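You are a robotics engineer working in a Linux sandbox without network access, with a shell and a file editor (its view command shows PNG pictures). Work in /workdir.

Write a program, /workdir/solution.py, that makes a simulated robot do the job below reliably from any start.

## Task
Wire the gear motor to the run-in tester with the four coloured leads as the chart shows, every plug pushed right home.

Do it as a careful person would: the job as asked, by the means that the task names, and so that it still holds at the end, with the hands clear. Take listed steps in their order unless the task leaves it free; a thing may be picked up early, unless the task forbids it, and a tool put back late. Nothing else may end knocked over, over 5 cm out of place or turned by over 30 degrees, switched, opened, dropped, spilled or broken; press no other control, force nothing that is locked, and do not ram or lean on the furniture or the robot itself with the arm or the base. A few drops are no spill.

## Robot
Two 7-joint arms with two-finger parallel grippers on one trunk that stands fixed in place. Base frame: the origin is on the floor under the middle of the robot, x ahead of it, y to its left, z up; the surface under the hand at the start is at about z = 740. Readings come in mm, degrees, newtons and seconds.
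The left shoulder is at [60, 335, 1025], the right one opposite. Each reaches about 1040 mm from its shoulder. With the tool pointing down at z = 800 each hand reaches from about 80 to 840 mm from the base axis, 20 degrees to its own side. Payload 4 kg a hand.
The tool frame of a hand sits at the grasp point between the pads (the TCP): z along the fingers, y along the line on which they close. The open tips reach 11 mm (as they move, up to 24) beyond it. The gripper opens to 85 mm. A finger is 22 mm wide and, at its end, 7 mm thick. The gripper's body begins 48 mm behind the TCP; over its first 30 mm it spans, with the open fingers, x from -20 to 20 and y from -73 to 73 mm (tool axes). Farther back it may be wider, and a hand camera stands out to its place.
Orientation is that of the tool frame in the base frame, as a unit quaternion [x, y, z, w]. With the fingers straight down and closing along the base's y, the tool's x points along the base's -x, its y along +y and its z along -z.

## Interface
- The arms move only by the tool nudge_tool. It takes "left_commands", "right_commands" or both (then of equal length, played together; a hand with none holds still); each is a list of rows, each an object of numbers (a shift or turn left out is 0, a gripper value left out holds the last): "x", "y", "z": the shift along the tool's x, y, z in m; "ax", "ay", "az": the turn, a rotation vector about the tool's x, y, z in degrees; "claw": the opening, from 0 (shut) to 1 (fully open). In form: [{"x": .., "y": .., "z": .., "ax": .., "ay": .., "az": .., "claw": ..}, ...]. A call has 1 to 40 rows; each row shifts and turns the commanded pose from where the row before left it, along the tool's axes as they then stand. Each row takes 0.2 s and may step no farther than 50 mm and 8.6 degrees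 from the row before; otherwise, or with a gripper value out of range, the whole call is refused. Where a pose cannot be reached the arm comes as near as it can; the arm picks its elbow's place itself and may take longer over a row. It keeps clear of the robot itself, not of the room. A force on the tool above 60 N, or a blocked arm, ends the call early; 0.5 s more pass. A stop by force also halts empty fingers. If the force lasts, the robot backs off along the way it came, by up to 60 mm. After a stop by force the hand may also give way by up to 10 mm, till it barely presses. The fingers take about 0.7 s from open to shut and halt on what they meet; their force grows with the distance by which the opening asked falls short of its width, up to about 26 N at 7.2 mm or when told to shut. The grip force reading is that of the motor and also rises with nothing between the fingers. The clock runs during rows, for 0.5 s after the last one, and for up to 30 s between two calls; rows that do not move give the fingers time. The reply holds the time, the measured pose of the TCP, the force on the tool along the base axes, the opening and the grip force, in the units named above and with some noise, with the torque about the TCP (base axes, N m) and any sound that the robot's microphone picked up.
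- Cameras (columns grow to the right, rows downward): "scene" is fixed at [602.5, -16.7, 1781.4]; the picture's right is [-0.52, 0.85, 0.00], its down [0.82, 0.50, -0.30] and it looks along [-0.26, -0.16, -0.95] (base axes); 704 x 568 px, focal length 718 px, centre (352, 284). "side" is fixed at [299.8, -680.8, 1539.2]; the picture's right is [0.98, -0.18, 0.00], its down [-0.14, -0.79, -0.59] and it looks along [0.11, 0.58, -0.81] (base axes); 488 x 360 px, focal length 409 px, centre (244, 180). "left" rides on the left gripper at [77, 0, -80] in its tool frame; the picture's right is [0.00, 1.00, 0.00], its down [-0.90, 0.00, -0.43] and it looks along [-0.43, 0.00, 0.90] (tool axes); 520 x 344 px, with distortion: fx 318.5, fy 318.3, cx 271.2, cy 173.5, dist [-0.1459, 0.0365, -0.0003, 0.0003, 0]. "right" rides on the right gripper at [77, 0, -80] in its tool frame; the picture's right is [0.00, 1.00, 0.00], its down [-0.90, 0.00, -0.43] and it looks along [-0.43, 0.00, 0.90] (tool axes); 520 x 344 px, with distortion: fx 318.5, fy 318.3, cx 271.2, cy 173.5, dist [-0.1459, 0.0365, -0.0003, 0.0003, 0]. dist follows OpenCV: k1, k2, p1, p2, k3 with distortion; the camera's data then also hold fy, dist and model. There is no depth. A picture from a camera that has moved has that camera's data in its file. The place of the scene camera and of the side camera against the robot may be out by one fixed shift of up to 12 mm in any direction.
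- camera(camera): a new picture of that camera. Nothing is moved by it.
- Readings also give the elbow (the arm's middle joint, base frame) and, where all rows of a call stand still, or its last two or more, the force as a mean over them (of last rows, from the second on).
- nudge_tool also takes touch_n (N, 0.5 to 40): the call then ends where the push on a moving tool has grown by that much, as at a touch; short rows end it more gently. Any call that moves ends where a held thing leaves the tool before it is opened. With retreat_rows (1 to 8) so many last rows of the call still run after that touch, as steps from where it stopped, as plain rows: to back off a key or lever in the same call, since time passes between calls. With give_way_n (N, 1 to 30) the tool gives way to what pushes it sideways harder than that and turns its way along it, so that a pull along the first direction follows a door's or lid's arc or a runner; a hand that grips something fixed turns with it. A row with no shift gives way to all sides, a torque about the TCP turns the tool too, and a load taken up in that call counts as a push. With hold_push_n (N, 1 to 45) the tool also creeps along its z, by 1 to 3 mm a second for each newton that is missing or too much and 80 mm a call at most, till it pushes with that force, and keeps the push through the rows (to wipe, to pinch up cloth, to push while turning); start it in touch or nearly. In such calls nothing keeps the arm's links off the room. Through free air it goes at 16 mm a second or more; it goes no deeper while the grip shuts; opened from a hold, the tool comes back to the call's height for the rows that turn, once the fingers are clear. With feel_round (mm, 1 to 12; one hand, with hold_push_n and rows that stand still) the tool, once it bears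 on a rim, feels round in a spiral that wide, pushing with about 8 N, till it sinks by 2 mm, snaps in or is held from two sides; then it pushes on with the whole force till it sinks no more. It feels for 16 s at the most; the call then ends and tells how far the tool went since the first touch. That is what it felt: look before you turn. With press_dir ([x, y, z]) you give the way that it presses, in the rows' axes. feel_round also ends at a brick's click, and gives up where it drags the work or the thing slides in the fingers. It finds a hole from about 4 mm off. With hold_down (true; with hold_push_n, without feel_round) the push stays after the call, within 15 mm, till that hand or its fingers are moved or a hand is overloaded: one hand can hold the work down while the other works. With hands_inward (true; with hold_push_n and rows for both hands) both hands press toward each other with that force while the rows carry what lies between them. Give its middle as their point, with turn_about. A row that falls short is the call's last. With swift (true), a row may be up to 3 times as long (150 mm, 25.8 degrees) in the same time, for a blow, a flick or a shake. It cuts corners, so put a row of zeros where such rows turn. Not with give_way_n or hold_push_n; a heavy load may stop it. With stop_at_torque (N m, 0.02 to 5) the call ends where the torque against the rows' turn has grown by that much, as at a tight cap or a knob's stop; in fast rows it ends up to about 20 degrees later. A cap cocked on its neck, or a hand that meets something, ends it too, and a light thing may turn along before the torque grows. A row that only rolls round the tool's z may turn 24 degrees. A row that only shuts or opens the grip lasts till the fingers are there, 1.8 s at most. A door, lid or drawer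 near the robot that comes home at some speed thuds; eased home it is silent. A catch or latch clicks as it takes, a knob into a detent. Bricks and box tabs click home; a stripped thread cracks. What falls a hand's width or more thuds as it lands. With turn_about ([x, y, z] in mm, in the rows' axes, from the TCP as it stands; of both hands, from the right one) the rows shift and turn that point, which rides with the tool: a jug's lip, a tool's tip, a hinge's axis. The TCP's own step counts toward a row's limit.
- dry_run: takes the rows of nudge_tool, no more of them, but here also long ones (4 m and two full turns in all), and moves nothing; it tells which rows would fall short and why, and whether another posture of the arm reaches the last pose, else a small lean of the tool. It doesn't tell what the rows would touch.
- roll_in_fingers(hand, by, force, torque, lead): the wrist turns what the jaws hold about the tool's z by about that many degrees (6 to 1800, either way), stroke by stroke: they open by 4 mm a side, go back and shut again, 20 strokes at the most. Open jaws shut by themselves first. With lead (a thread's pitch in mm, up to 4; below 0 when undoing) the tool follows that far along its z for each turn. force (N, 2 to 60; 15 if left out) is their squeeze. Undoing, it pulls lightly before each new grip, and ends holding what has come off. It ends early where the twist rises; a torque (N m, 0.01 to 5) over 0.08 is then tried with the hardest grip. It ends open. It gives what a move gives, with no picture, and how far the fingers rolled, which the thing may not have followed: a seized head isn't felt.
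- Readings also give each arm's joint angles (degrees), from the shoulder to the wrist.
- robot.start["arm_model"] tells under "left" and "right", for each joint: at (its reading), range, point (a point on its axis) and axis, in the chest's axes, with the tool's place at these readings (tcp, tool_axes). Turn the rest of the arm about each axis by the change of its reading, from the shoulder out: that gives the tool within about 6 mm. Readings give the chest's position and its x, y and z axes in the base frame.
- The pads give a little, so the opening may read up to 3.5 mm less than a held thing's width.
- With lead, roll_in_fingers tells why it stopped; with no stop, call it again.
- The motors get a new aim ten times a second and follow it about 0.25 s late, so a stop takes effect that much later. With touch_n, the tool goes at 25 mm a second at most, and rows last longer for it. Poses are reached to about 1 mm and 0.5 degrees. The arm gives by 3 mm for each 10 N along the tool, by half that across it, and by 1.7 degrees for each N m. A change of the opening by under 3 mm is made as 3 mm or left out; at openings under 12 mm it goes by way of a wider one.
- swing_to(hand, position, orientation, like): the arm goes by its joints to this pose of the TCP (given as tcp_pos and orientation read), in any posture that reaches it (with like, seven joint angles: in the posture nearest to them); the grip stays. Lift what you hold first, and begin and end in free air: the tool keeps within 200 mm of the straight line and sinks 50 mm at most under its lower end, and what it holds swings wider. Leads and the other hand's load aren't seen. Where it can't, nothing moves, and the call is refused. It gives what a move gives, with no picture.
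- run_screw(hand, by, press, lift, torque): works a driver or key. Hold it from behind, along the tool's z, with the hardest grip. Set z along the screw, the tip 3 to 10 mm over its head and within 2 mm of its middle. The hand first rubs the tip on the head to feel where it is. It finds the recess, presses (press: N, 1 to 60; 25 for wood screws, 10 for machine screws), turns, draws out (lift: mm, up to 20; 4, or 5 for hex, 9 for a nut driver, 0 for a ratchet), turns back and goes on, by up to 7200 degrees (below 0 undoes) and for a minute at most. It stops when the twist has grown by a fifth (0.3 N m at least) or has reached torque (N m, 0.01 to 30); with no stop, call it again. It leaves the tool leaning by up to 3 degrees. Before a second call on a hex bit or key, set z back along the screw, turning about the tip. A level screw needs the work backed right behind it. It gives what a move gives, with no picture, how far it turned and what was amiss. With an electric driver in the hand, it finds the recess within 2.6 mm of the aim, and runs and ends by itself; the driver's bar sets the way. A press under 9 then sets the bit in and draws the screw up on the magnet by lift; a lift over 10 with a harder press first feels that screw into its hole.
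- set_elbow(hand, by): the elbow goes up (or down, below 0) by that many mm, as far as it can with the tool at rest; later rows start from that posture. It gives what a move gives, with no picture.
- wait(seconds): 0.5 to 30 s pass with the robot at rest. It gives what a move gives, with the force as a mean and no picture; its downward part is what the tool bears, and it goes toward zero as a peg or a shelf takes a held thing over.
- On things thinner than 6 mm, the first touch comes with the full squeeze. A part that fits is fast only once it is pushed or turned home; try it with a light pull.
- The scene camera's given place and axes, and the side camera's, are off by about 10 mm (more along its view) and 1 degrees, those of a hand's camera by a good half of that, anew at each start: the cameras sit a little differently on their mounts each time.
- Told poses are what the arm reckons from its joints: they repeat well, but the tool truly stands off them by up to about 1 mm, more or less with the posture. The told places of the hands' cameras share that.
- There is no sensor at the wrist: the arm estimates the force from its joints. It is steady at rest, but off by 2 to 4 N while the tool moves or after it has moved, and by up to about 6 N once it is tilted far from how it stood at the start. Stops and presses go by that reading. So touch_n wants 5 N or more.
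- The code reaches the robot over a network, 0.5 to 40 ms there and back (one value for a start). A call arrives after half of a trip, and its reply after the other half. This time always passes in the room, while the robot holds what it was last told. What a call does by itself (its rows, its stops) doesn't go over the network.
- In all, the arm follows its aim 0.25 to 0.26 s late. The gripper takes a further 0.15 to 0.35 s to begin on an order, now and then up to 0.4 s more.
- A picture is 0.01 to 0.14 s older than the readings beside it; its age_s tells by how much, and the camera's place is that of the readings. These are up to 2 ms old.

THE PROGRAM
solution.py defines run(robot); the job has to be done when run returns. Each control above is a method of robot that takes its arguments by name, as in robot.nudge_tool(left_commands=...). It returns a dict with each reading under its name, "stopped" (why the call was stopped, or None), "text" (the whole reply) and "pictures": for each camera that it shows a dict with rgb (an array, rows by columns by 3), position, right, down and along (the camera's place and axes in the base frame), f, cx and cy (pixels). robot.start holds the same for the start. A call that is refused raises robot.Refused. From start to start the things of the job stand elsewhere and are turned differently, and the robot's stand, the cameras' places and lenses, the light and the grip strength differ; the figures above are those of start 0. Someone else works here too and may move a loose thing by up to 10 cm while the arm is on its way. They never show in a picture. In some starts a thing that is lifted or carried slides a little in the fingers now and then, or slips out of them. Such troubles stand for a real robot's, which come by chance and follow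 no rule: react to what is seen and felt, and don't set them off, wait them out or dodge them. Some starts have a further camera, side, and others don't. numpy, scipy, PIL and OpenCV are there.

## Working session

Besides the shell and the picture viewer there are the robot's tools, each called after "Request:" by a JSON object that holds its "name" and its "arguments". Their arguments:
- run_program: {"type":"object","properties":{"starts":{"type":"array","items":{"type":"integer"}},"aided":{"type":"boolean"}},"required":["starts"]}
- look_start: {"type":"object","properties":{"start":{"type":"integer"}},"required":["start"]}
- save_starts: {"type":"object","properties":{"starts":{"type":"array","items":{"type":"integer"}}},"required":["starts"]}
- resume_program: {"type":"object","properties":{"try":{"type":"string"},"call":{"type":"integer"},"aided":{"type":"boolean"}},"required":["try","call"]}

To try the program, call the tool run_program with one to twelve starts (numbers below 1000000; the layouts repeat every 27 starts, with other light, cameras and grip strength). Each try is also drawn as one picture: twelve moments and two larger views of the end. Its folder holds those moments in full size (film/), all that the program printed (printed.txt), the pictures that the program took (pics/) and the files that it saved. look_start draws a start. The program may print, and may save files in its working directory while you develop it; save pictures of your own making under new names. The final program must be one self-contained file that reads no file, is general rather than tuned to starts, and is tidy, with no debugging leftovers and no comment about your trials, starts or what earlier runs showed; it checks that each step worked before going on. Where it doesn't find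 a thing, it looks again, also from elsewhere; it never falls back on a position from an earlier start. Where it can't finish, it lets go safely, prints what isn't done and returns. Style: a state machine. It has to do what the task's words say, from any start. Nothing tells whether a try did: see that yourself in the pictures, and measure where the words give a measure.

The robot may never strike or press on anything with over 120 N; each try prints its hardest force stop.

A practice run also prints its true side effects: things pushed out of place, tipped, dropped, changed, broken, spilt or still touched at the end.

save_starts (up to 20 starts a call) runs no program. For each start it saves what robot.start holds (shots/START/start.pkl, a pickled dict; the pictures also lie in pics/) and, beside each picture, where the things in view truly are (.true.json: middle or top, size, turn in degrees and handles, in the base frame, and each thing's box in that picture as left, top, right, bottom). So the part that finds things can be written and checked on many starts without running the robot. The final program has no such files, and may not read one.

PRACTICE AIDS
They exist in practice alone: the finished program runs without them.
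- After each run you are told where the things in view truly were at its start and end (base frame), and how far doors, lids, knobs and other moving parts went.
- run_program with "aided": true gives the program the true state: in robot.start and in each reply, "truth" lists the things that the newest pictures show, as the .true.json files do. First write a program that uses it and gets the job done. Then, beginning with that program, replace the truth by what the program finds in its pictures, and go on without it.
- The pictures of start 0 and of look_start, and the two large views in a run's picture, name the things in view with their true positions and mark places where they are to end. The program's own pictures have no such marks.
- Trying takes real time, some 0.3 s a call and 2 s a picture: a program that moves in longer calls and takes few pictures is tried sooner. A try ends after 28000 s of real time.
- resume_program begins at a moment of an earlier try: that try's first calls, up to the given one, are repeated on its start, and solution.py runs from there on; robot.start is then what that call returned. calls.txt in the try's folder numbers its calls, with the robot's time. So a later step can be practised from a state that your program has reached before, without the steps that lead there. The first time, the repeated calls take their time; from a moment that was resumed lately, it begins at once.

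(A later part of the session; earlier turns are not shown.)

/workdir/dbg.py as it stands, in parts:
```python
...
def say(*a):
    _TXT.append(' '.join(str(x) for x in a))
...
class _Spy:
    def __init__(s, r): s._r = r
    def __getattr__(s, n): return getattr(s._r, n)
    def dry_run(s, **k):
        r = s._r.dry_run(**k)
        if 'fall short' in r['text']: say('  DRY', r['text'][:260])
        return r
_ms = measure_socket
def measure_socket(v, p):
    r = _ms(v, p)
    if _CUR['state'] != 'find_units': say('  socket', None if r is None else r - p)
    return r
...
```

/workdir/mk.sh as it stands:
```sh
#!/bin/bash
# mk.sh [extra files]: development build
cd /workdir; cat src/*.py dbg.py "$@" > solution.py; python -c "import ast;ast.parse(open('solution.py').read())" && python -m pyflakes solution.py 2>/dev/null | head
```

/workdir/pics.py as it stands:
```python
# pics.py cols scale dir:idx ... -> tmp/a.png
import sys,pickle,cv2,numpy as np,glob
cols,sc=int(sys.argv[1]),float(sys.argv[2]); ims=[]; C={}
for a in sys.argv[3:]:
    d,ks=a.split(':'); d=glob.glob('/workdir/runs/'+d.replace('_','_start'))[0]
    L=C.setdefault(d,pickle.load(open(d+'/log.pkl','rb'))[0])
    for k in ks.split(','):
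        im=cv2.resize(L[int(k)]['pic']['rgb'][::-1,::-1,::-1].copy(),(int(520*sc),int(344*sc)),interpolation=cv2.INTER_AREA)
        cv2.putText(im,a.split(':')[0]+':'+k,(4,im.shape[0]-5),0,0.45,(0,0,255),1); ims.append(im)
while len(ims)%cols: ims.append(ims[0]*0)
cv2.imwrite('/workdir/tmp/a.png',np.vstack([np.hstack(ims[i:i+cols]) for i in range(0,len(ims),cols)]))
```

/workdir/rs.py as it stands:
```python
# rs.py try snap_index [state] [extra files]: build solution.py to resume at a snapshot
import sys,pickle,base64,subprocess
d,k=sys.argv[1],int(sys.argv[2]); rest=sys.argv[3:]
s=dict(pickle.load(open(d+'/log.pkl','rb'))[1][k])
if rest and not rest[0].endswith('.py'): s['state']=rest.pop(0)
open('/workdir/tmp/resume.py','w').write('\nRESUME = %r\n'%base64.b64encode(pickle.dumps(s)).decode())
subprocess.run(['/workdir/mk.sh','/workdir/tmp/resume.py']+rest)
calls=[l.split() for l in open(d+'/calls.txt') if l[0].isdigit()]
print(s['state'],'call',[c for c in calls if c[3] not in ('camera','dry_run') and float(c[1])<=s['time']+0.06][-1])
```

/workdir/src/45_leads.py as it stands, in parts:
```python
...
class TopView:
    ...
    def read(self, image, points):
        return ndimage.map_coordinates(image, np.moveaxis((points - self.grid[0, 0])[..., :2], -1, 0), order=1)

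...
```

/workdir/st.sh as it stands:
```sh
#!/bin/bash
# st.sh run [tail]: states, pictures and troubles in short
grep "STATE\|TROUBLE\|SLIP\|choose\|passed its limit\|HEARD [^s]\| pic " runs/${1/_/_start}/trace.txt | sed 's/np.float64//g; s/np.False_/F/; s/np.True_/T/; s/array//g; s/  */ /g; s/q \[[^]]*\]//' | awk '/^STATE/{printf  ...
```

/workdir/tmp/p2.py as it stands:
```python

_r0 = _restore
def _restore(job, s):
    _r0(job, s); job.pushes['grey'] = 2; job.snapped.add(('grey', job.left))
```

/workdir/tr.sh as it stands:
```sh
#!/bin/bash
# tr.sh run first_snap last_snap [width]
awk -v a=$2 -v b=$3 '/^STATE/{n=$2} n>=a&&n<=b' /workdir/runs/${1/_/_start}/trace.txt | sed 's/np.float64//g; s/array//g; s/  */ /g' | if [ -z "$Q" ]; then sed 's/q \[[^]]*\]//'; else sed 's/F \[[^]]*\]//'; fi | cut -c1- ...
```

```bash
cd /workdir && ./st.sh 039_222 | cut -c1-300; ./tr.sh 039_222 2 30 | grep -v "mv .*[0-9] $" | cut -c1-150 | head -70; python pics.py 3 1.1 039_222:3,5,6,7,8,9
```

```text
 0:take_again 1:push_home
   TROUBLE the grey lead does not go home
 2:regroup
    mv l 442.2 [411.3 56.7 878.2] 180 -35 err 1.7 0.2  F [1.1 2.3 0.7] g 14.1 HEARD pop
    mv r 443.9 [ 424.4 -202.9 937. ] 170 -35 err 1.2 0.3  F [-0.6 -0.9 -0.4] g 14.1 HEARD pop
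 3:take_second(p0) 4:carry 5:find_holes(p2) 6:push_home 7:inspect(p4) 8:survey 9:inspect_all(p6) 10:take_again 11:push_home 12:inspect(p8) 13:survey 14:inspect_all(p10) 15:finish 16:report
STATE 2 regroup 438.9 grey
 mv l 442.2 [411.3 56.7 878.2] 180 -35 err 1.7 0.2  F [1.1 2.3 0.7] g 14.1 HEARD pop
 mv r 443.9 [ 424.4 -202.9 937. ] 170 -35 err 1.2 0.3  F [-0.6 -0.9 -0.4] g 14.1 HEARD pop
 set_jaws (24.0, [23.9], '')
STATE 3 take_second 458.2 grey
 pic 0 r
 clutter (([ 305. , -301.5, 746.9]), 277, (0.87), 'cables', 0, 'bodies', 0)
 set_jaws (0, [14.1], '')
 pic 1 r
 measure_grip (([ 5.2, -0.2, 52.3]), (68.2))
STATE 4 carry 468.8 grey
STATE 5 find_holes 478.5 grey
 pic 2 l
 measure_grip (([13.5, 0.1, 50.2]), (54.9))
 socket [0.6 0.1 0. ]
 depth_in 6.3
 feel_round (491.7, Pose(point=([411.1, 56.5, 848.3]), azimuth=(179.4913259979445), tilt=(-36.21671986284934)), 'stopped in row 3 (left hand): it sank
 depth_in 11.6
 pic 3 r
 measure_grip (([ 4.8, -0.3, 51.5]), (68.2))
 socket [ 0.3 -0. 0. ]
 mv r 496.1 [ 427.3 -203.8 909.5] 170 -22 err 7.7 0.2  F [ 0.6 -2. 2.2] g 14.1 stopped in row 11 (right hand): touch's li !!! 
 depth_in 2.3
 feel_round (499.2, Pose(point=([ 429.2, -204.3, 907. ]), azimuth=(170.0729623612404), tilt=(-22.341371554493367)), 'stopped in row 3 (right hand): it
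 depth_in 12.4
STATE 6 push_home 499.2 grey
 depth_in 11.6
 mv l 501.7 [409.4 59.3 834.4] 179 -36 err 8.9 1.1  F [-1.7 2.2 16.7] g 14.1 HEARD snap
 depth_in 16.6
 depth_in 12.4
 mv r 505.2 [ 426.3 -206. 893.9] 170 -22 err 8.2 0.8  F [-0.7 -2. 18.2] g 14.1 HEARD snap
 depth_in 17.7
 set_jaws (24.0, [23.9, 23.5], '')
STATE 7 inspect 508.8 grey
 pic 4 l
 pic 5 r
 bare_panel 0.0
 bare_pin 0.001
 bare_panel 0.0
 bare_pin 0.0
STATE 8 survey 508.8 grey
 swing ('left', 515.6, [-84.0, 28.0, -87.0, 96.0, -152.0, -84.0, -6.0])
 swing ('right', 517.1, [-84.0, 28.0, -87.0, 95.0, -152.0, -84.0, -6.0])
STATE 9 inspect_all 517.1 grey
 pic 6 l
 pic 7 r
 bare_panel 0.0
 bare_pin 0.01
 bare_panel 0.0
 bare_pin 0.013
 bare_panel 0.0
 bare_pin -0.002
 bare_panel 0.0
 bare_pin 0.005
 bare_panel 0.0
 bare_pin 0.0
 bare_panel 0.0
 bare_pin 0.011
 bare_panel 0.0
 bare_pin 0.264
STATE 10 take_again 523.1 green
 set_jaws (0, [14.1], '')
 set_jaws (0, [14.1], '')
STATE 11 push_home 536.1 green
 depth_in 13.0
 depth_in 15.9
 mv l 539.8 [409.7 20. 838. ] 180 -36 err 2.0 0.5  F [ 0.2 -1.3 12.5] g 14.1 HEARD snap
 depth_in 19.9
 depth_in 13.3
 mv r 543.3 [ 423.7 -275.7 889.3] 150 -35 err 12.0 1.5  F [-3.3 -3.9 25.6] g 14.1 !!! 
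```

View /workdir/tmp/a.png

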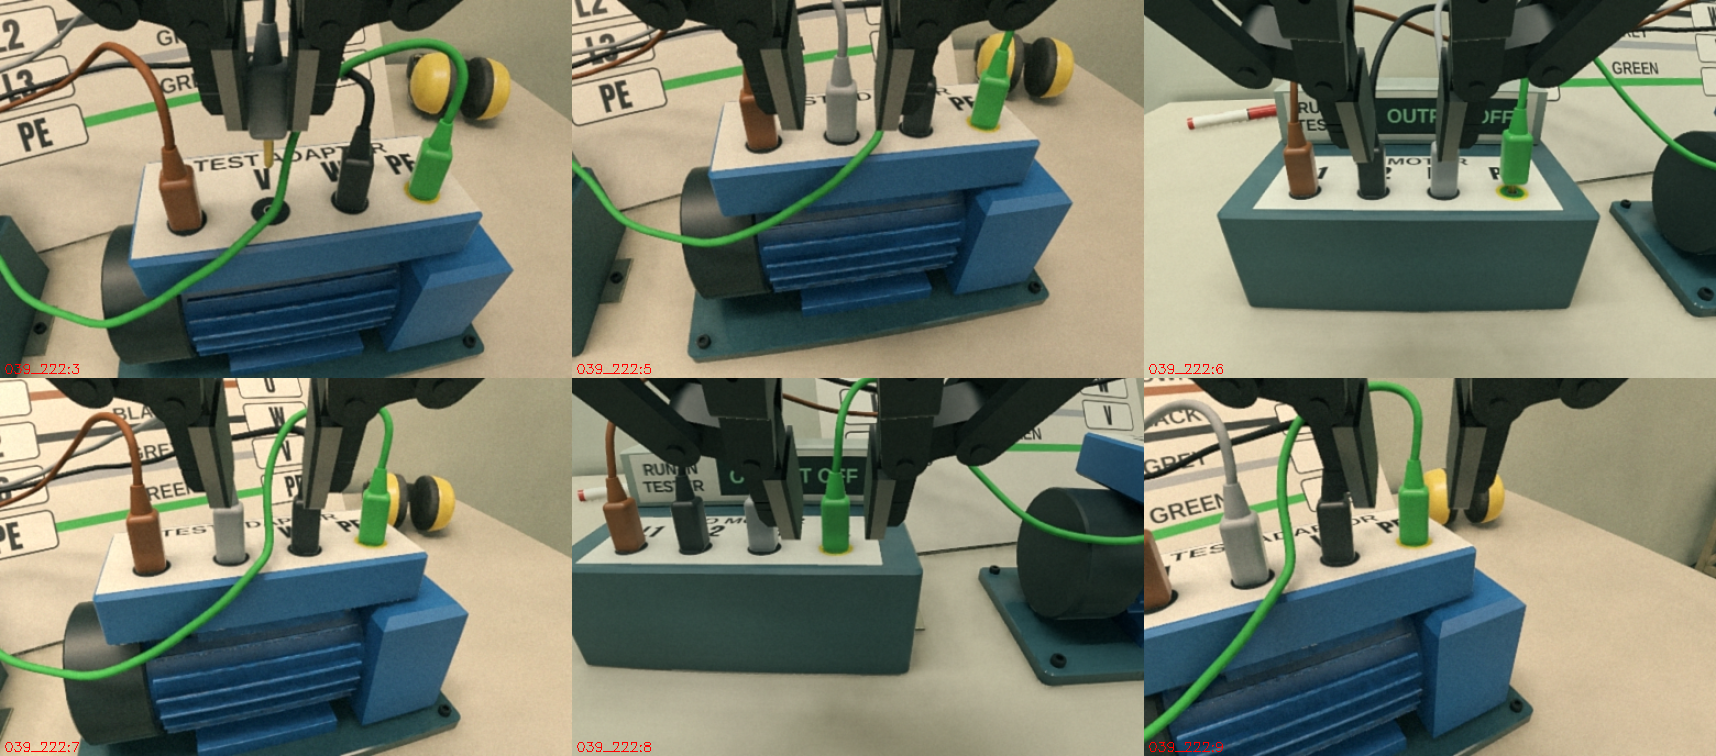

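```bash
cd /workdir && python - <<'EOF'
import re
s=open('dbg.py').read()
s=s.replace("""    def __getattr__(s, n): return getattr(s._r, n)
""","""    def __getattr__(s, n):
        f = getattr(s._r, n)
        if not callable(f) or n == 'Refused': return f
        def g(**k):
            r = f(**k)
            if r.get('heard') and 'snap' not in r['heard']: say('  SOUND', n, r.get('time'), r['heard'])
            return r
        return g
""")
open('dbg.py','w').write(s)
EOF
python rs.py runs/036_start222 39 tmp/p2.py; ./tr.sh 039_222 7 9 | cut -c1-150; python pics.py 2 1.3 039_222:2,4
```

```text
take_again call ['329', '409.6', 's', 'nudge_tool']
STATE 7 inspect 508.8 grey
 pic 4 l
 pic 5 r
 bare_panel 0.0
 bare_pin 0.001
 bare_panel 0.0
 bare_pin 0.0
STATE 8 survey 508.8 grey
 mv l 510.7 [324.9 57.5 979.9] 180 -5 err 1.1 0.4  F [1.1 0.5 0.4] g 23.9 
 mv r 510.7 [ 324.9 -198.1 979.9] 170 -5 err 2.1 0.3  F [-0.7 -0.7 0.9] g 23.9 
 mv l 513.6 [ 380. 480. 1060.] 180 0 err 1.6 0.4  F [ 1.1 0.4 -0.4] g 85.3 
 mv r 513.6 [ 380. -480. 1060.] 180 0 err 1.5 0.3  F [-1.4 -0.3 0.5] g 85.3 
 swing ('left', 515.6, [-84.0, 28.0, -87.0, 96.0, -152.0, -84.0, -6.0])
 swing ('right', 517.1, [-84.0, 28.0, -87.0, 95.0, -152.0, -84.0, -6.0])
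STATE 9 inspect_all 517.1 grey
 mv l 521.2 [323.3 75.7 969.9] 180 -10 err 0.7 0.2  F [0.4 1.1 1. ] g 23.5 
 mv r 521.2 [ 340.1 -198.4 969.9] 165 -10 err 0.7 0.2  F [ 0.4 -1.5 1.3] g 23.9 
 mv l 523.1 [375.6 75.5 875.3] 180 -35 err 0.7 0.3  F [ 1.5 1.2 -0.1] g 23.5 
 mv r 523.1 [ 390.5 -211.9 933.8] 165 -35 err 0.7 0.3  F [-0.3 -2.5 1.4] g 23.9 
 pic 6 l
 pic 7 r
 bare_panel 0.0
 bare_pin 0.01
 bare_panel 0.0
 bare_pin 0.013
 bare_panel 0.0
 bare_pin -0.002
 bare_panel 0.0
 bare_pin 0.005
 bare_panel 0.0
 bare_pin 0.0
 bare_panel 0.0
 bare_pin 0.011
 bare_panel 0.0
 bare_pin 0.264
```

Request:
{"name": "resume_program", "arguments": {"try": "runs/036_start222", "call": 329}}

```text
start 222: the program ran to its end; ended at 622 s after 142 calls; force stops 0; side effects: none; picture: runs/040_start222/film.png
truly, at the start (base frame, mm): brown test lead middle [320.0, -94.0, 743.0]; brown test plug middle [315.0, 179.0, 747.0], turned 77.0 degrees; brown test plug middle [325.0, -367.0, 747.0], turned 96.0 degrees; black test lead middle [228.0, -48.0, 743.0]; black test plug middle [218.0, 225.0, 747.0], turned 78.0 degrees; black test plug middle [239.0, -321.0, 747.0], turned 97.0 degrees; grey test lead middle [373.0, -84.0, 743.0]; grey test plug middle [389.0, 189.0, 747.0], turned 80.0 degrees; grey test plug middle [357.0, -356.0, 747.0], turned 78.0 degrees; green test lead middle [271.0, -92.0, 743.0]; green test plug middle [254.0, 181.0, 747.0], turned 79.0 degrees; green test plug middle [288.0, -364.0, 747.0], turned 98.0 degrees; wiring chart middle [677.0, -160.0, 873.0], turned -76.0 degrees
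truly, at the end (base frame, mm): brown test lead middle [510.0, -16.0, 894.0]; brown test plug middle [429.0, 132.0, 822.0], turned 5.0 degrees; brown test plug middle [441.0, -168.0, 880.0], turned -180.0 degrees; black test lead middle [507.0, -73.0, 897.0]; black test plug middle [429.0, 94.0, 822.0], turned 0.0 degrees; black test plug middle [441.0, -244.0, 880.0], turned 156.0 degrees; grey test lead middle [515.0, -60.0, 903.0]; grey test plug middle [429.0, 56.0, 822.0], turned 90.0 degrees; grey test plug middle [441.0, -206.0, 880.0], turned 171.0 degrees; green test lead middle [441.0, -131.0, 872.0]; green test plug middle [429.0, 18.0, 822.0], turned 0.0 degrees; green test plug middle [441.0, -282.0, 880.0], turned 151.0 degrees; ear defenders middle [755.0, -525.0, 781.0], turned -110.0 degrees
Trouble: the grey lead does not go home
All four leads are wired as the chart shows.
take_again:grey [439s] take_again:grey take_again:green | wired 4 t 621.5
```

```bash
cd /workdir && grep "STATE\|SOUND" runs/040_start222/trace.txt | xargs
```

```text
STATE 0 take_again 425.6 grey STATE 1 push_home 438.8 grey STATE 2 regroup 438.8 grey SOUND nudge_tool 442.1 pop SOUND nudge_tool 443.8 pop STATE 3 take_second 458.4 grey STATE 4 carry 469.2 grey STATE 5 find_holes 478.6 grey STATE 6 push_home 509.1 grey STATE 7 inspect 522.1 grey STATE 8 take_again 522.1 grey STATE 9 push_home 534.5 grey STATE 10 inspect 547.3 grey STATE 11 survey 547.3 grey STATE 12 inspect_all 555.3 grey STATE 13 take_again 561.3 green STATE 14 push_home 574.1 green STATE 15 inspect 586.7 green STATE 16 survey 586.7 green STATE 17 inspect_all 596.6 green STATE 18 finish 602.6 None STATE 19 report 621.5 None
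```

View /workdir/tmp/a.png

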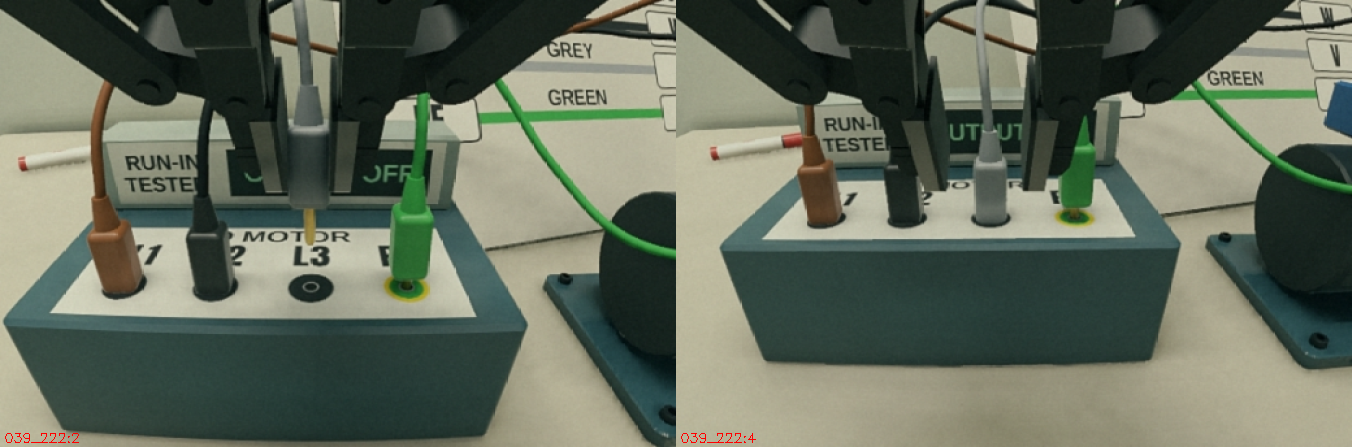

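```bash
cd /workdir && ./mk.sh
```

```text
(no output)
```

Request:
{"name": "run_program", "arguments": {"starts": [227,228,229,230,231,232,233,234,235,236,238,249]}}

```text
start 227: the program ran to its end; ended at 425 s after 339 calls; force stops 0; side effects: none; picture: runs/041_start227/film.png
truly, at the start (base frame, mm): brown test lead middle [492.0, -103.0, 743.0]; brown test plug middle [461.0, 168.0, 747.0], turned 82.0 degrees; brown test plug middle [527.0, -374.0, 747.0], turned 102.0 degrees; black test lead middle [423.0, -59.0, 743.0]; black test plug middle [376.0, 210.0, 747.0], turned 72.0 degrees; black test plug middle [469.0, -328.0, 747.0], turned 109.0 degrees; grey test lead middle [531.0, 75.0, 743.0]; grey test plug middle [551.0, 347.0, 747.0], turned 83.0 degrees; grey test plug middle [513.0, -197.0, 747.0], turned 86.0 degrees; green test lead middle [410.0, -39.0, 744.0]; green test plug middle [413.0, 231.0, 747.0], turned -175.0 degrees; green test plug middle [398.0, -310.0, 747.0], turned -5.0 degrees
truly, at the end (base frame, mm): brown test lead middle [652.0, 38.0, 939.0]; brown test plug middle [579.0, 182.0, 822.0], turned 0.0 degrees; brown test plug middle [591.0, -118.0, 880.0], turned 180.0 degrees; black test lead middle [634.0, -17.0, 946.0]; black test plug middle [579.0, 144.0, 822.0], turned 0.0 degrees; black test plug middle [591.0, -194.0, 880.0], turned 179.0 degrees; grey test lead middle [658.0, -18.0, 939.0]; grey test plug middle [579.0, 106.0, 822.0], turned 0.0 degrees; grey test plug middle [591.0, -156.0, 880.0], turned -179.0 degrees; green test lead middle [644.0, -74.0, 948.0]; green test plug middle [579.0, 68.0, 822.0], turned 0.0 degrees; green test plug middle [591.0,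 -232.0, 880.0], turned 175.0 degrees
All four leads are wired as the chart shows.
 | wired 4 t 424.7

start 228: the program ran to its end; ended at 396 s after 337 calls; force stops 0; side effects: none; picture: runs/041_start228/film.png
truly, at the start (base frame, mm): brown test lead middle [369.0, -154.0, 743.0]; brown test plug middle [365.0, 119.0, 747.0], turned 76.0 degrees; brown test plug middle [372.0, -427.0, 747.0], turned 96.0 degrees; black test lead middle [293.0, -53.0, 743.0]; black test plug middle [289.0, 220.0, 747.0], turned 76.0 degrees; black test plug middle [296.0, -326.0, 747.0], turned 96.0 degrees; grey test lead middle [397.0, -12.0, 743.0]; grey test plug middle [400.0, 261.0, 747.0], turned 83.0 degrees; grey test plug middle [393.0, -285.0, 747.0], turned 80.0 degrees; green test lead middle [329.0, -156.0, 743.0]; green test plug middle [321.0, 117.0, 747.0], turned 86.0 degrees; green test plug middle [329.0, -429.0, 747.0], turned 89.0 degrees; wiring chart middle [720.0, -187.0, 873.0], turned -94.0 degrees
truly, at the end (base frame, mm): brown test lead middle [548.0, -60.0, 943.0]; brown test plug middle [479.0, 82.0, 822.0], turned 0.0 degrees; brown test plug middle [491.0, -218.0, 880.0], turned -180.0 degrees; black test lead middle [536.0, -119.0, 944.0]; black test plug middle [479.0, 44.0, 822.0], turned 0.0 degrees; black test plug middle [491.0, -294.0, 880.0], turned 170.0 degrees; grey test lead middle [556.0, -118.0, 943.0]; grey test plug middle [479.0, 6.0, 822.0], turned 0.0 degrees; grey test plug middle [491.0, -256.0, 880.0], turned -179.0 degrees; green test lead middle [537.0, -173.0, 957.0]; green test plug middle [479.0, -32.0, 822.0], turned 0.0 degrees; green test plug middle [491.0, -332.0, 880.0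], turned 165.0 degrees
All four leads are wired as the chart shows.
 | wired 4 t 396.4

start 229: the program ran to its end; ended at 445 s after 352 calls; force stops 0; side effects: none; picture: runs/041_start229/film.png
truly, at the start (base frame, mm): brown test lead middle [360.0, -34.0, 743.0]; brown test plug middle [341.0, 238.0, 747.0], turned 79.0 degrees; brown test plug middle [372.0, -305.0, 747.0], turned 66.0 degrees; black test lead middle [280.0, -148.0, 743.0]; black test plug middle [291.0, 125.0, 747.0], turned 73.0 degrees; black test plug middle [269.0, -421.0, 747.0], turned 93.0 degrees; grey test lead middle [422.0, -115.0, 743.0]; grey test plug middle [449.0, 157.0, 747.0], turned 79.0 degrees; grey test plug middle [397.0, -387.0, 747.0], turned 79.0 degrees; green test lead middle [398.0, -28.0, 744.0]; green test plug middle [448.0, 237.0, 747.0], turned 16.0 degrees; green test plug middle [322.0, -285.0, 747.0], turned -109.0 degrees; wiring chart middle [713.0, -138.0, 873.0], turned -94.0 degrees
truly, at the end (base frame, mm): brown test lead middle [550.0, -62.0, 937.0]; brown test plug middle [479.0, 82.0, 822.0], turned 0.0 degrees; brown test plug middle [491.0, -218.0, 880.0], turned 180.0 degrees; black test lead middle [544.0, -120.0, 931.0]; black test plug middle [479.0, 44.0, 822.0], turned 0.0 degrees; black test plug middle [491.0, -294.0, 880.0], turned 171.0 degrees; grey test lead middle [556.0, -103.0, 936.0]; grey test plug middle [479.0, 6.0, 822.0], turned 90.0 degrees; grey test plug middle [491.0, -256.0, 880.0], turned 180.0 degrees; green test lead middle [549.0, -177.0, 942.0]; green test plug middle [479.0, -32.0, 822.0], turned -1.0 degrees; green test plug middle [491.0, -332.0, 880.0], turned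 166.0 degrees
All four leads are wired as the chart shows.
draw_out:grey | wired 4 t 445.2

start 230: the program ran to its end; ended at 530 s after 397 calls; force stops 0; side effects: none; picture: runs/041_start230/film.png
truly, at the start (base frame, mm): brown test lead middle [333.0, 14.0, 743.0]; brown test plug middle [359.0, 286.0, 747.0], turned 70.0 degrees; brown test plug middle [306.0, -257.0, 747.0], turned 89.0 degrees; black test lead middle [233.0, -76.0, 743.0]; black test plug middle [231.0, 197.0, 747.0], turned 76.0 degrees; black test plug middle [236.0, -349.0, 747.0], turned 96.0 degrees; grey test lead middle [350.0, -102.0, 743.0]; grey test plug middle [380.0, 169.0, 747.0], turned 77.0 degrees; grey test plug middle [320.0, -374.0, 747.0], turned 75.0 degrees; green test lead middle [287.0, -114.0, 743.0]; green test plug middle [286.0, 159.0, 747.0], turned 76.0 degrees; green test plug middle [287.0, -387.0, 747.0], turned 95.0 degrees
truly, at the end (base frame, mm): brown test lead middle [508.0, -12.0, 916.0]; brown test plug middle [429.0, 132.0, 822.0], turned 5.0 degrees; brown test plug middle [441.0, -168.0, 880.0], turned -178.0 degrees; black test lead middle [493.0, -72.0, 927.0]; black test plug middle [429.0, 94.0, 822.0], turned 1.0 degrees; black test plug middle [441.0, -244.0, 880.0], turned 159.0 degrees; grey test lead middle [507.0, -56.0, 934.0]; grey test plug middle [429.0, 56.0, 822.0], turned 90.0 degrees; grey test plug middle [441.0, -206.0, 880.0], turned 173.0 degrees; green test lead middle [502.0, -133.0, 937.0]; green test plug middle [429.0, 18.0, 822.0], turned 0.0 degrees; green test plug middle [441.0, -282.0, 880.0], turned 60.0 degrees; ear defenders middle [755.0, -525.0, 781.0], turned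 -110.0 degrees
Trouble: the green plug does not lie free
Trouble: the green plug does not lie free
All four leads are wired as the chart shows.
[287s] [302s] draw_out:green draw_out:grey | wired 4 t 530.0

start 231: the program ran to its end; ended at 420 s after 343 calls; force stops 0; side effects: none; picture: runs/041_start231/film.png
truly, at the start (base frame, mm): brown test lead middle [375.0, -88.0, 743.0]; brown test plug middle [373.0, 183.0, 747.0], turned 30.0 degrees; brown test plug middle [375.0, -360.0, 747.0], turned 117.0 degrees; black test lead middle [358.0, -172.0, 743.0]; black test plug middle [345.0, 101.0, 747.0], turned 80.0 degrees; black test plug middle [372.0, -445.0, 747.0], turned 100.0 degrees; grey test lead middle [372.0, 17.0, 745.0]; grey test plug middle [346.0, 289.0, 747.0], turned 103.0 degrees; grey test plug middle [419.0, -251.0, 747.0], turned -39.0 degrees; green test lead middle [308.0, 1.0, 743.0]; green test plug middle [294.0, 273.0, 747.0], turned 78.0 degrees; green test plug middle [322.0, -272.0, 747.0], turned 98.0 degrees; wiring chart middle [769.0, -14.0, 873.0], turned -103.0 degrees; marker pen middle [805.0, 345.0, 749.0], turned -65.0 degrees
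truly, at the end (base frame, mm): brown test lead middle [547.0, -10.0, 944.0]; brown test plug middle [479.0, 132.0, 822.0], turned 0.0 degrees; brown test plug middle [491.0, -168.0, 880.0], turned -180.0 degrees; black test lead middle [533.0, -67.0, 948.0]; black test plug middle [479.0, 94.0, 822.0], turned 0.0 degrees; black test plug middle [491.0, -244.0, 880.0], turned 179.0 degrees; grey test lead middle [555.0, -68.0, 944.0]; grey test plug middle [479.0, 56.0, 822.0], turned 1.0 degrees; grey test plug middle [491.0, -206.0, 880.0], turned -177.0 degrees; green test lead middle [544.0, -126.0, 949.0]; green test plug middle [479.0, 18.0, 822.0], turned 0.0 degrees; green test plug middle [491.0, -282.0, 880.0], turned 170.0 degrees
All four leads are wired as the chart shows.
 | wired 4 t 420.1

start 232: the program ran to its end; ended at 442 s after 356 calls; force stops 0; side effects: none; picture: runs/041_start232/film.png
truly, at the start (base frame, mm): brown test lead middle [331.0, -198.0, 744.0]; brown test plug middle [295.0, 38.0, 747.0], turned -40.0 degrees; brown test plug middle [312.0, -465.0, 747.0], turned 53.0 degrees; black test lead middle [284.0, -106.0, 743.0]; black test plug middle [320.0, 164.0, 747.0], turned 124.0 degrees; black test plug middle [236.0, -374.0, 747.0], turned 50.0 degrees; grey test lead middle [304.0, -73.0, 743.0]; grey test plug middle [276.0, 197.0, 747.0], turned 54.0 degrees; grey test plug middle [334.0, -342.0, 747.0], turned 69.0 degrees; green test lead middle [265.0, -167.0, 744.0]; green test plug middle [258.0, 104.0, 747.0], turned 32.0 degrees; green test plug middle [274.0, -439.0, 747.0], turned 138.0 degrees; wiring chart middle [674.0, -236.0, 873.0], turned -77.0 degrees; ear defenders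 middle [755.0, -625.0, 781.0], turned -110.0 degrees
truly, at the end (base frame, mm): brown test lead middle [501.0, -117.0, 935.0]; brown test plug middle [429.0, 32.0, 822.0], turned -2.0 degrees; brown test plug middle [441.0, -268.0, 880.0], turned 156.0 degrees; black test lead middle [485.0, -164.0, 944.0]; black test plug middle [429.0, -6.0, 822.0], turned 0.0 degrees; black test plug middle [441.0, -344.0, 881.0], turned -137.0 degrees; grey test lead middle [496.0, -162.0, 955.0]; grey test plug middle [429.0, -44.0, 822.0], turned -1.0 degrees; grey test plug middle [441.0, -306.0, 880.0], turned -140.0 degrees; green test lead middle [492.0, -219.0, 949.0]; green test plug middle [429.0, -82.0, 822.0], turned 0.0 degrees; green test plug middle [441.0, -382.0, 880.0], turned -144.0 degrees; wiring chart middle [674.0, -236.0, 873.0], turned -77.0 degrees
All four leads are wired as the chart shows.
take_again:grey | wired 4 t 442.0

start 233: the program ran to its end; ended at 397 s after 336 calls; force stops 0; side effects: none; picture: runs/041_start233/film.png
truly, at the start (base frame, mm): brown test lead middle [343.0, 16.0, 743.0]; brown test plug middle [346.0, 289.0, 747.0], turned 77.0 degrees; brown test plug middle [339.0, -257.0, 747.0], turned 94.0 degrees; black test lead middle [268.0, -1.0, 743.0]; black test plug middle [269.0, 272.0, 747.0], turned 75.0 degrees; black test plug middle [268.0, -274.0, 747.0], turned 95.0 degrees; grey test lead middle [392.0, -60.0, 743.0]; grey test plug middle [381.0, 213.0, 747.0], turned 86.0 degrees; grey test plug middle [403.0, -333.0, 747.0], turned 83.0 degrees; green test lead middle [318.0, -114.0, 743.0]; green test plug middle [333.0, 158.0, 747.0], turned 69.0 degrees; green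 test plug middle [303.0, -387.0, 747.0], turned 92.0 degrees; wiring chart middle [763.0, -153.0, 873.0], turned -105.0 degrees
truly, at the end (base frame, mm): brown test lead middle [549.0, -11.0, 942.0]; brown test plug middle [479.0, 132.0, 822.0], turned 0.0 degrees; brown test plug middle [491.0, -168.0, 880.0], turned 180.0 degrees; black test lead middle [540.0, -69.0, 939.0]; black test plug middle [479.0, 94.0, 822.0], turned 0.0 degrees; black test plug middle [491.0, -244.0, 880.0], turned -180.0 degrees; grey test lead middle [552.0, -67.0, 948.0]; grey test plug middle [479.0, 56.0, 822.0], turned 0.0 degrees; grey test plug middle [491.0, -206.0, 880.0], turned 180.0 degrees; green test lead middle [538.0, -124.0, 956.0]; green test plug middle [479.0, 18.0, 822.0], turned 0.0 degrees; green test plug middle [491.0, -282.0, 880.0], turned 170.0 degrees
All four leads are wired as the chart shows.
 | wired 4 t 397.0

start 234: the program ran to its end; ended at 419 s after 355 calls; force stops 0; side effects: none; picture: runs/041_start234/film.png
truly, at the start (base frame, mm): brown test lead middle [269.0, 77.0, 744.0]; brown test plug middle [233.0, 347.0, 747.0], turned 85.0 degrees; brown test plug middle [309.0, -193.0, 747.0], turned -52.0 degrees; black test lead middle [233.0, -84.0, 743.0]; black test plug middle [242.0, 188.0, 747.0], turned 86.0 degrees; black test plug middle [224.0, -357.0, 747.0], turned 93.0 degrees; grey test lead middle [348.0, -47.0, 743.0]; grey test plug middle [353.0, 226.0, 747.0], turned 81.0 degrees; grey test plug middle [344.0, -319.0, 747.0], turned 81.0 degrees; green test lead middle [303.0, 39.0, 743.0]; green test plug middle [348.0, 307.0, 747.0], turned 38.0 degrees; green test plug middle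 [262.0, -227.0, 747.0], turned 115.0 degrees; wiring chart middle [628.0, -2.0, 873.0], turned -89.0 degrees; marker pen middle [755.0, 395.0, 749.0], turned -65.0 degrees
truly, at the end (base frame, mm): brown test lead middle [501.0, 41.0, 937.0]; brown test plug middle [429.0, 182.0, 822.0], turned 15.0 degrees; brown test plug middle [441.0, -118.0, 880.0], turned 180.0 degrees; black test lead middle [488.0, -18.0, 943.0]; black test plug middle [429.0, 144.0, 822.0], turned 4.0 degrees; black test plug middle [441.0, -194.0, 880.0], turned 171.0 degrees; grey test lead middle [501.0, -16.0, 951.0]; grey test plug middle [429.0, 106.0, 822.0], turned 0.0 degrees; grey test plug middle [441.0, -156.0, 880.0], turned 180.0 degrees; green test lead middle [489.0, -75.0, 955.0]; green test plug middle [429.0, 68.0, 822.0], turned -1.0 degrees; green test plug middle [441.0, -232.0, 880.0], turned 160.0 degrees; ear defenders middle [755.0, -475.0, 781.0], turned -110.0 degrees
All four leads are wired as the chart shows.
 | wired 4 t 418.9

start 235: the program ran to its end; ended at 399 s after 332 calls; force stops 0; side effects: none; picture: runs/041_start235/film.png
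truly, at the start (base frame, mm): brown test lead middle [442.0, 58.0, 743.0]; brown test plug middle [438.0, 329.0, 747.0], turned 84.0 degrees; brown test plug middle [444.0, -214.0, 747.0], turned 111.0 degrees; black test lead middle [388.0, 6.0, 743.0]; black test plug middle [383.0, 279.0, 747.0], turned 77.0 degrees; black test plug middle [393.0, -267.0, 747.0], turned 96.0 degrees; grey test lead middle [515.0, -31.0, 743.0]; grey test plug middle [519.0, 242.0, 747.0], turned 83.0 degrees; grey test plug middle [511.0, -304.0, 747.0], turned 80.0 degrees; green test lead middle [446.0, -51.0, 743.0]; green test plug middle [421.0, 219.0, 747.0], turned 77.0 degrees; green test plug middle [470.0, -321.0, 747.0], turned 107.0 degrees; wiring chart middle [863.0, -109.0, 873.0], turned -107.0 degrees
truly, at the end (base frame, mm): brown test lead middle [650.0, 38.0, 941.0]; brown test plug middle [579.0, 182.0, 822.0], turned 0.0 degrees; brown test plug middle [591.0, -118.0, 880.0], turned -179.0 degrees; black test lead middle [637.0, -17.0, 943.0]; black test plug middle [579.0, 144.0, 822.0], turned 0.0 degrees; black test plug middle [591.0, -194.0, 880.0], turned -179.0 degrees; grey test lead middle [658.0, -19.0, 939.0]; grey test plug middle [579.0, 106.0, 822.0], turned 0.0 degrees; grey test plug middle [591.0, -156.0, 880.0], turned -180.0 degrees; green test lead middle [640.0, -72.0, 955.0]; green test plug middle [579.0, 68.0, 822.0], turned 0.0 degrees; green test plug middle [591.0, -232.0, 880.0], turned 179.0 degrees
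All four leads are wired as the chart shows.
 | wired 4 t 399.4

start 236: the program ran to its end; ended at 548 s after 416 calls; force stops 0; side effects: none; picture: runs/041_start236/film.png
truly, at the start (base frame, mm): brown test lead middle [436.0, -23.0, 743.0]; brown test plug middle [474.0, 246.0, 747.0], turned 55.0 degrees; brown test plug middle [396.0, -292.0, 747.0], turned 88.0 degrees; black test lead middle [321.0, -100.0, 743.0]; black test plug middle [326.0, 172.0, 747.0], turned 74.0 degrees; black test plug middle [316.0, -374.0, 747.0], turned 94.0 degrees; grey test lead middle [462.0, -108.0, 743.0]; grey test plug middle [441.0, 161.0, 747.0], turned -80.0 degrees; grey test plug middle [445.0, -375.0, 747.0], turned 56.0 degrees; green test lead middle [444.0, -244.0, 743.0]; green test plug middle [483.0, 24.0, 747.0], turned -36.0 degrees; green test plug middle [420.0, -515.0, 747.0], turned 104.0 degrees; wiring chart middle [779.0, -110.0, 873.0], turned -86.0 degrees; ear defenders middle [855.0, -575.0, 781.0], turned -110.0 degrees
truly, at the end (base frame, mm): brown test lead middle [598.0, -60.0, 945.0]; brown test plug middle [529.0, 82.0, 822.0], turned 0.0 degrees; brown test plug middle [541.0, -218.0, 880.0], turned -180.0 degrees; black test lead middle [591.0, -122.0, 936.0]; black test plug middle [529.0, 44.0, 822.0], turned 0.0 degrees; black test plug middle [541.0, -294.0, 880.0], turned 179.0 degrees; grey test lead middle [605.0, -118.0, 944.0]; grey test plug middle [529.0, 6.0, 822.0], turned -1.0 degrees; grey test plug middle [541.0, -256.0, 880.0], turned -180.0 degrees; green test lead middle [597.0, -164.0, 936.0]; green test plug middle [529.0, -32.0, 822.0], turned 89.0 degrees; green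 test plug middle [541.0, -332.0, 880.0], turned -180.0 degrees
Trouble: a move fell short (out of reach)
All four leads are wired as the chart shows.
draw_out:green take_again:green [359s] | wired 4 t 547.6

start 238: the program ran to its end; ended at 433 s after 362 calls; force stops 0; side effects: none; picture: runs/041_start238/film.png
truly, at the start (base frame, mm): brown test lead middle [453.0, 111.0, 743.0]; brown test plug middle [492.0, 379.0, 747.0], turned 38.0 degrees; brown test plug middle [408.0, -153.0, 747.0], turned 118.0 degrees; black test lead middle [324.0, 34.0, 743.0]; black test plug middle [318.0, 307.0, 747.0], turned 77.0 degrees; black test plug middle [330.0, -239.0, 747.0], turned 96.0 degrees; grey test lead middle [449.0, 0.0, 744.0]; grey test plug middle [442.0, 272.0, 747.0], turned 117.0 degrees; grey test plug middle [447.0, -271.0, 747.0], turned 47.0 degrees; green test lead middle [373.0, 37.0, 743.0]; green test plug middle [379.0, 309.0, 747.0], turned 74.0 degrees; green test plug middle [366.0, -236.0, 747.0], turned 94.0 degrees
truly, at the end (base frame, mm): brown test lead middle [600.0, 89.0, 940.0]; brown test plug middle [529.0, 232.0, 822.0], turned 0.0 degrees; brown test plug middle [541.0, -68.0, 880.0], turned -180.0 degrees; black test lead middle [593.0, 31.0, 935.0]; black test plug middle [529.0, 194.0, 822.0], turned 1.0 degrees; black test plug middle [541.0, -144.0, 880.0], turned -180.0 degrees; grey test lead middle [606.0, 32.0, 942.0]; grey test plug middle [529.0, 156.0, 822.0], turned 1.0 degrees; grey test plug middle [541.0, -106.0, 880.0], turned -180.0 degrees; green test lead middle [589.0, -22.0, 955.0]; green test plug middle [529.0, 118.0, 822.0], turned -1.0 degrees; green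 test plug middle [541.0, -182.0, 880.0], turned 179.0 degrees
All four leads are wired as the chart shows.
take_again:black | wired 4 t 433.1

start 249: the program ran to its end; ended at 438 s after 364 calls; force stops 0; side effects: none; picture: runs/041_start249/film.png
truly, at the start (base frame, mm): brown test lead middle [320.0, -94.0, 743.0]; brown test plug middle [315.0, 179.0, 747.0], turned 77.0 degrees; brown test plug middle [325.0, -367.0, 747.0], turned 96.0 degrees; black test lead middle [228.0, -48.0, 743.0]; black test plug middle [218.0, 225.0, 747.0], turned 78.0 degrees; black test plug middle [239.0, -321.0, 747.0], turned 97.0 degrees; grey test lead middle [373.0, -84.0, 743.0]; grey test plug middle [389.0, 189.0, 747.0], turned 80.0 degrees; grey test plug middle [357.0, -356.0, 747.0], turned 78.0 degrees; green test lead middle [271.0, -92.0, 743.0]; green test plug middle [254.0, 181.0, 747.0], turned 79.0 degrees; green test plug middle [288.0, -364.0, 747.0], turned 98.0 degrees; wiring chart middle [677.0, -160.0, 873.0], turned -76.0 degrees
truly, at the end (base frame, mm): brown test lead middle [505.0, -12.0, 927.0]; brown test plug middle [429.0, 132.0, 822.0], turned 5.0 degrees; brown test plug middle [441.0, -168.0, 880.0], turned 180.0 degrees; black test lead middle [492.0, -70.0, 935.0]; black test plug middle [429.0, 94.0, 822.0], turned 0.0 degrees; black test plug middle [441.0, -243.0, 880.0], turned 159.0 degrees; grey test lead middle [503.0, -57.0, 942.0]; grey test plug middle [429.0, 56.0, 822.0], turned 90.0 degrees; grey test plug middle [441.0, -206.0, 880.0], turned 171.0 degrees; green test lead middle [496.0, -127.0, 945.0]; green test plug middle [429.0, 18.0, 822.0], turned 0.0 degrees; green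 test plug middle [441.0, -282.0, 880.0], turned 150.0 degrees; ear defenders middle [755.0, -525.0, 781.0], turned -110.0 degrees
All four leads are wired as the chart shows.
draw_out:grey | wired 4 t 438.3
```

```bash
cd /workdir && ./st.sh 041_232 | cut -c1-220; grep SOUND runs/041_*/trace.txt; for n in 16 17 18; do ./tr.sh 041_232 $n $n | cut -c1-150; done; ls runs/041_start232/pics | tail -4
```

```text
 0:turn_wrists 1:find_units(p0) 2:read_chart(p16) 3:survey(p17) 4:g
    choose ('take_first', 'brown', 'right', ([ 311.6, -464.5, 745.1]), ([294.8, 37.4, 745.1]), F, {'brown': 2, 'black': 2, 'grey': 2, 'green': 2})
 5:take_first(p21) 6:take_second(p23) 7:carry 8:find_holes(p25) 9:push_home 10:inspect(p27) 11:survey(p29) 12:g
    choose ('take_first', 'green', 'right', ([ 273.6, -439.2, 745.1]), ([257.3, 103.4, 745.1]), F, {'black': 2, 'grey': 2, 'green': 2})
 13:take_first(p33) 14:take_second(p35) 15:carry 16:find_holes(p37) 17:push_home 18:inspect(p39) 19:survey(p41) 20:g
    choose ('take_first', 'black', 'right', ([ 235.3, -373.1, 745.1]), ([319.5, 162.4, 745.1]), F, {'black': 2, 'grey': 2})
 21:take_first(p45) 22:take_second(p47) 23:carry 24:find_holes(p49) 25:push_home 26:inspect(p51) 27:survey(p53) 28:g
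    choose ('take_first', 'grey', 'left', ([275.3, 196. , 745.1]), ([ 334.2, -341.6, 745.1]), F, {'grey': 2})
 29:take_first(p57) 30:take_second(p59) 31:carry 32:find_holes(p61) 33:push_home 34:inspect(p63) 35:take_again 36:push_home 37:inspect(p65) 38:survey 39:inspect_all(p67) 40:finish 41:report
STATE 16 find_holes 209.0 green
 pic 37 l
 measure_grip (([ 8.8, -0.3, 49.2]), (55.2))
 socket [-0.5 -0.3 0. ]
 mv l 210.4 [407.8 -82.3 862. ] 180 -35 err 0.3 0.2  F [ 2. -0.9 -2.4] g 13.9 
 mv l 213.9 [407.8 -82.3 847. ] 180 -35 err 1.4 0.4  F [1.6 1.7 0. ] g 13.9 
 depth_in 8.5
 depth_in 8.5
 pic 38 r
 measure_grip (([10.9, 0.3, 46.8]), (55.3))
 socket [-0.1 0. 0. ]
 mv r 215.3 [ 425.1 -390.7 919.7] 210 -35 err 0.9 0.3  F [-1.1 0.5 0.7] g 13.9 
 mv r 219.0 [ 425.1 -390.7 904.7] 210 -35 err 1.1 0.3  F [-1.6 2.7 4.4] g 13.9 
 depth_in 9.2
 depth_in 9.2
STATE 17 push_home 219.0 green
 depth_in 8.5
 mv l 221.7 [406.3 -78.9 831.4] 180 -35 err 9.5 0.8  F [ 1. 2. 14.8] g 13.9 HEARD snap
 depth_in 16.2
 mv l 223.0 [407.7 -84.3 849.6] 180 -36 err 9.0 0.6  F [1.7 2.4 1.3] g 13.9 
 depth_in 9.2
 mv r 225.8 [ 423.1 -388.8 889.1] 210 -35 err 9.2 0.9  F [-5.8 -1.7 29.2] g 13.9 HEARD snap
 depth_in 16.4
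 mv r 227.1 [ 427.7 -392.2 906.7] 210 -36 err 8.9 0.5  F [-1.6 3. 7.1] g 13.9 
 set_jaws (24.0, [23.6, 23.6], '')
 mv l 229.9 [372.4 -82. 865.8] 180 -35 err 1.4 0.5  F [ 1.5 -1. -1.4] g 23.6 
 mv r 229.9 [ 395.5 -408.1 923.1] 210 -35 err 1.7 0.2  F [-1.1 0.3 1.3] g 23.6 
STATE 18 inspect 229.9 green
 pic 39 l
 pic 40 r
 bare_panel 0.0
 bare_pin 0.007
 bare_panel 0.0
 bare_pin 0.008
378_left.json
378_left.png
379_right.json
379_right.png
```

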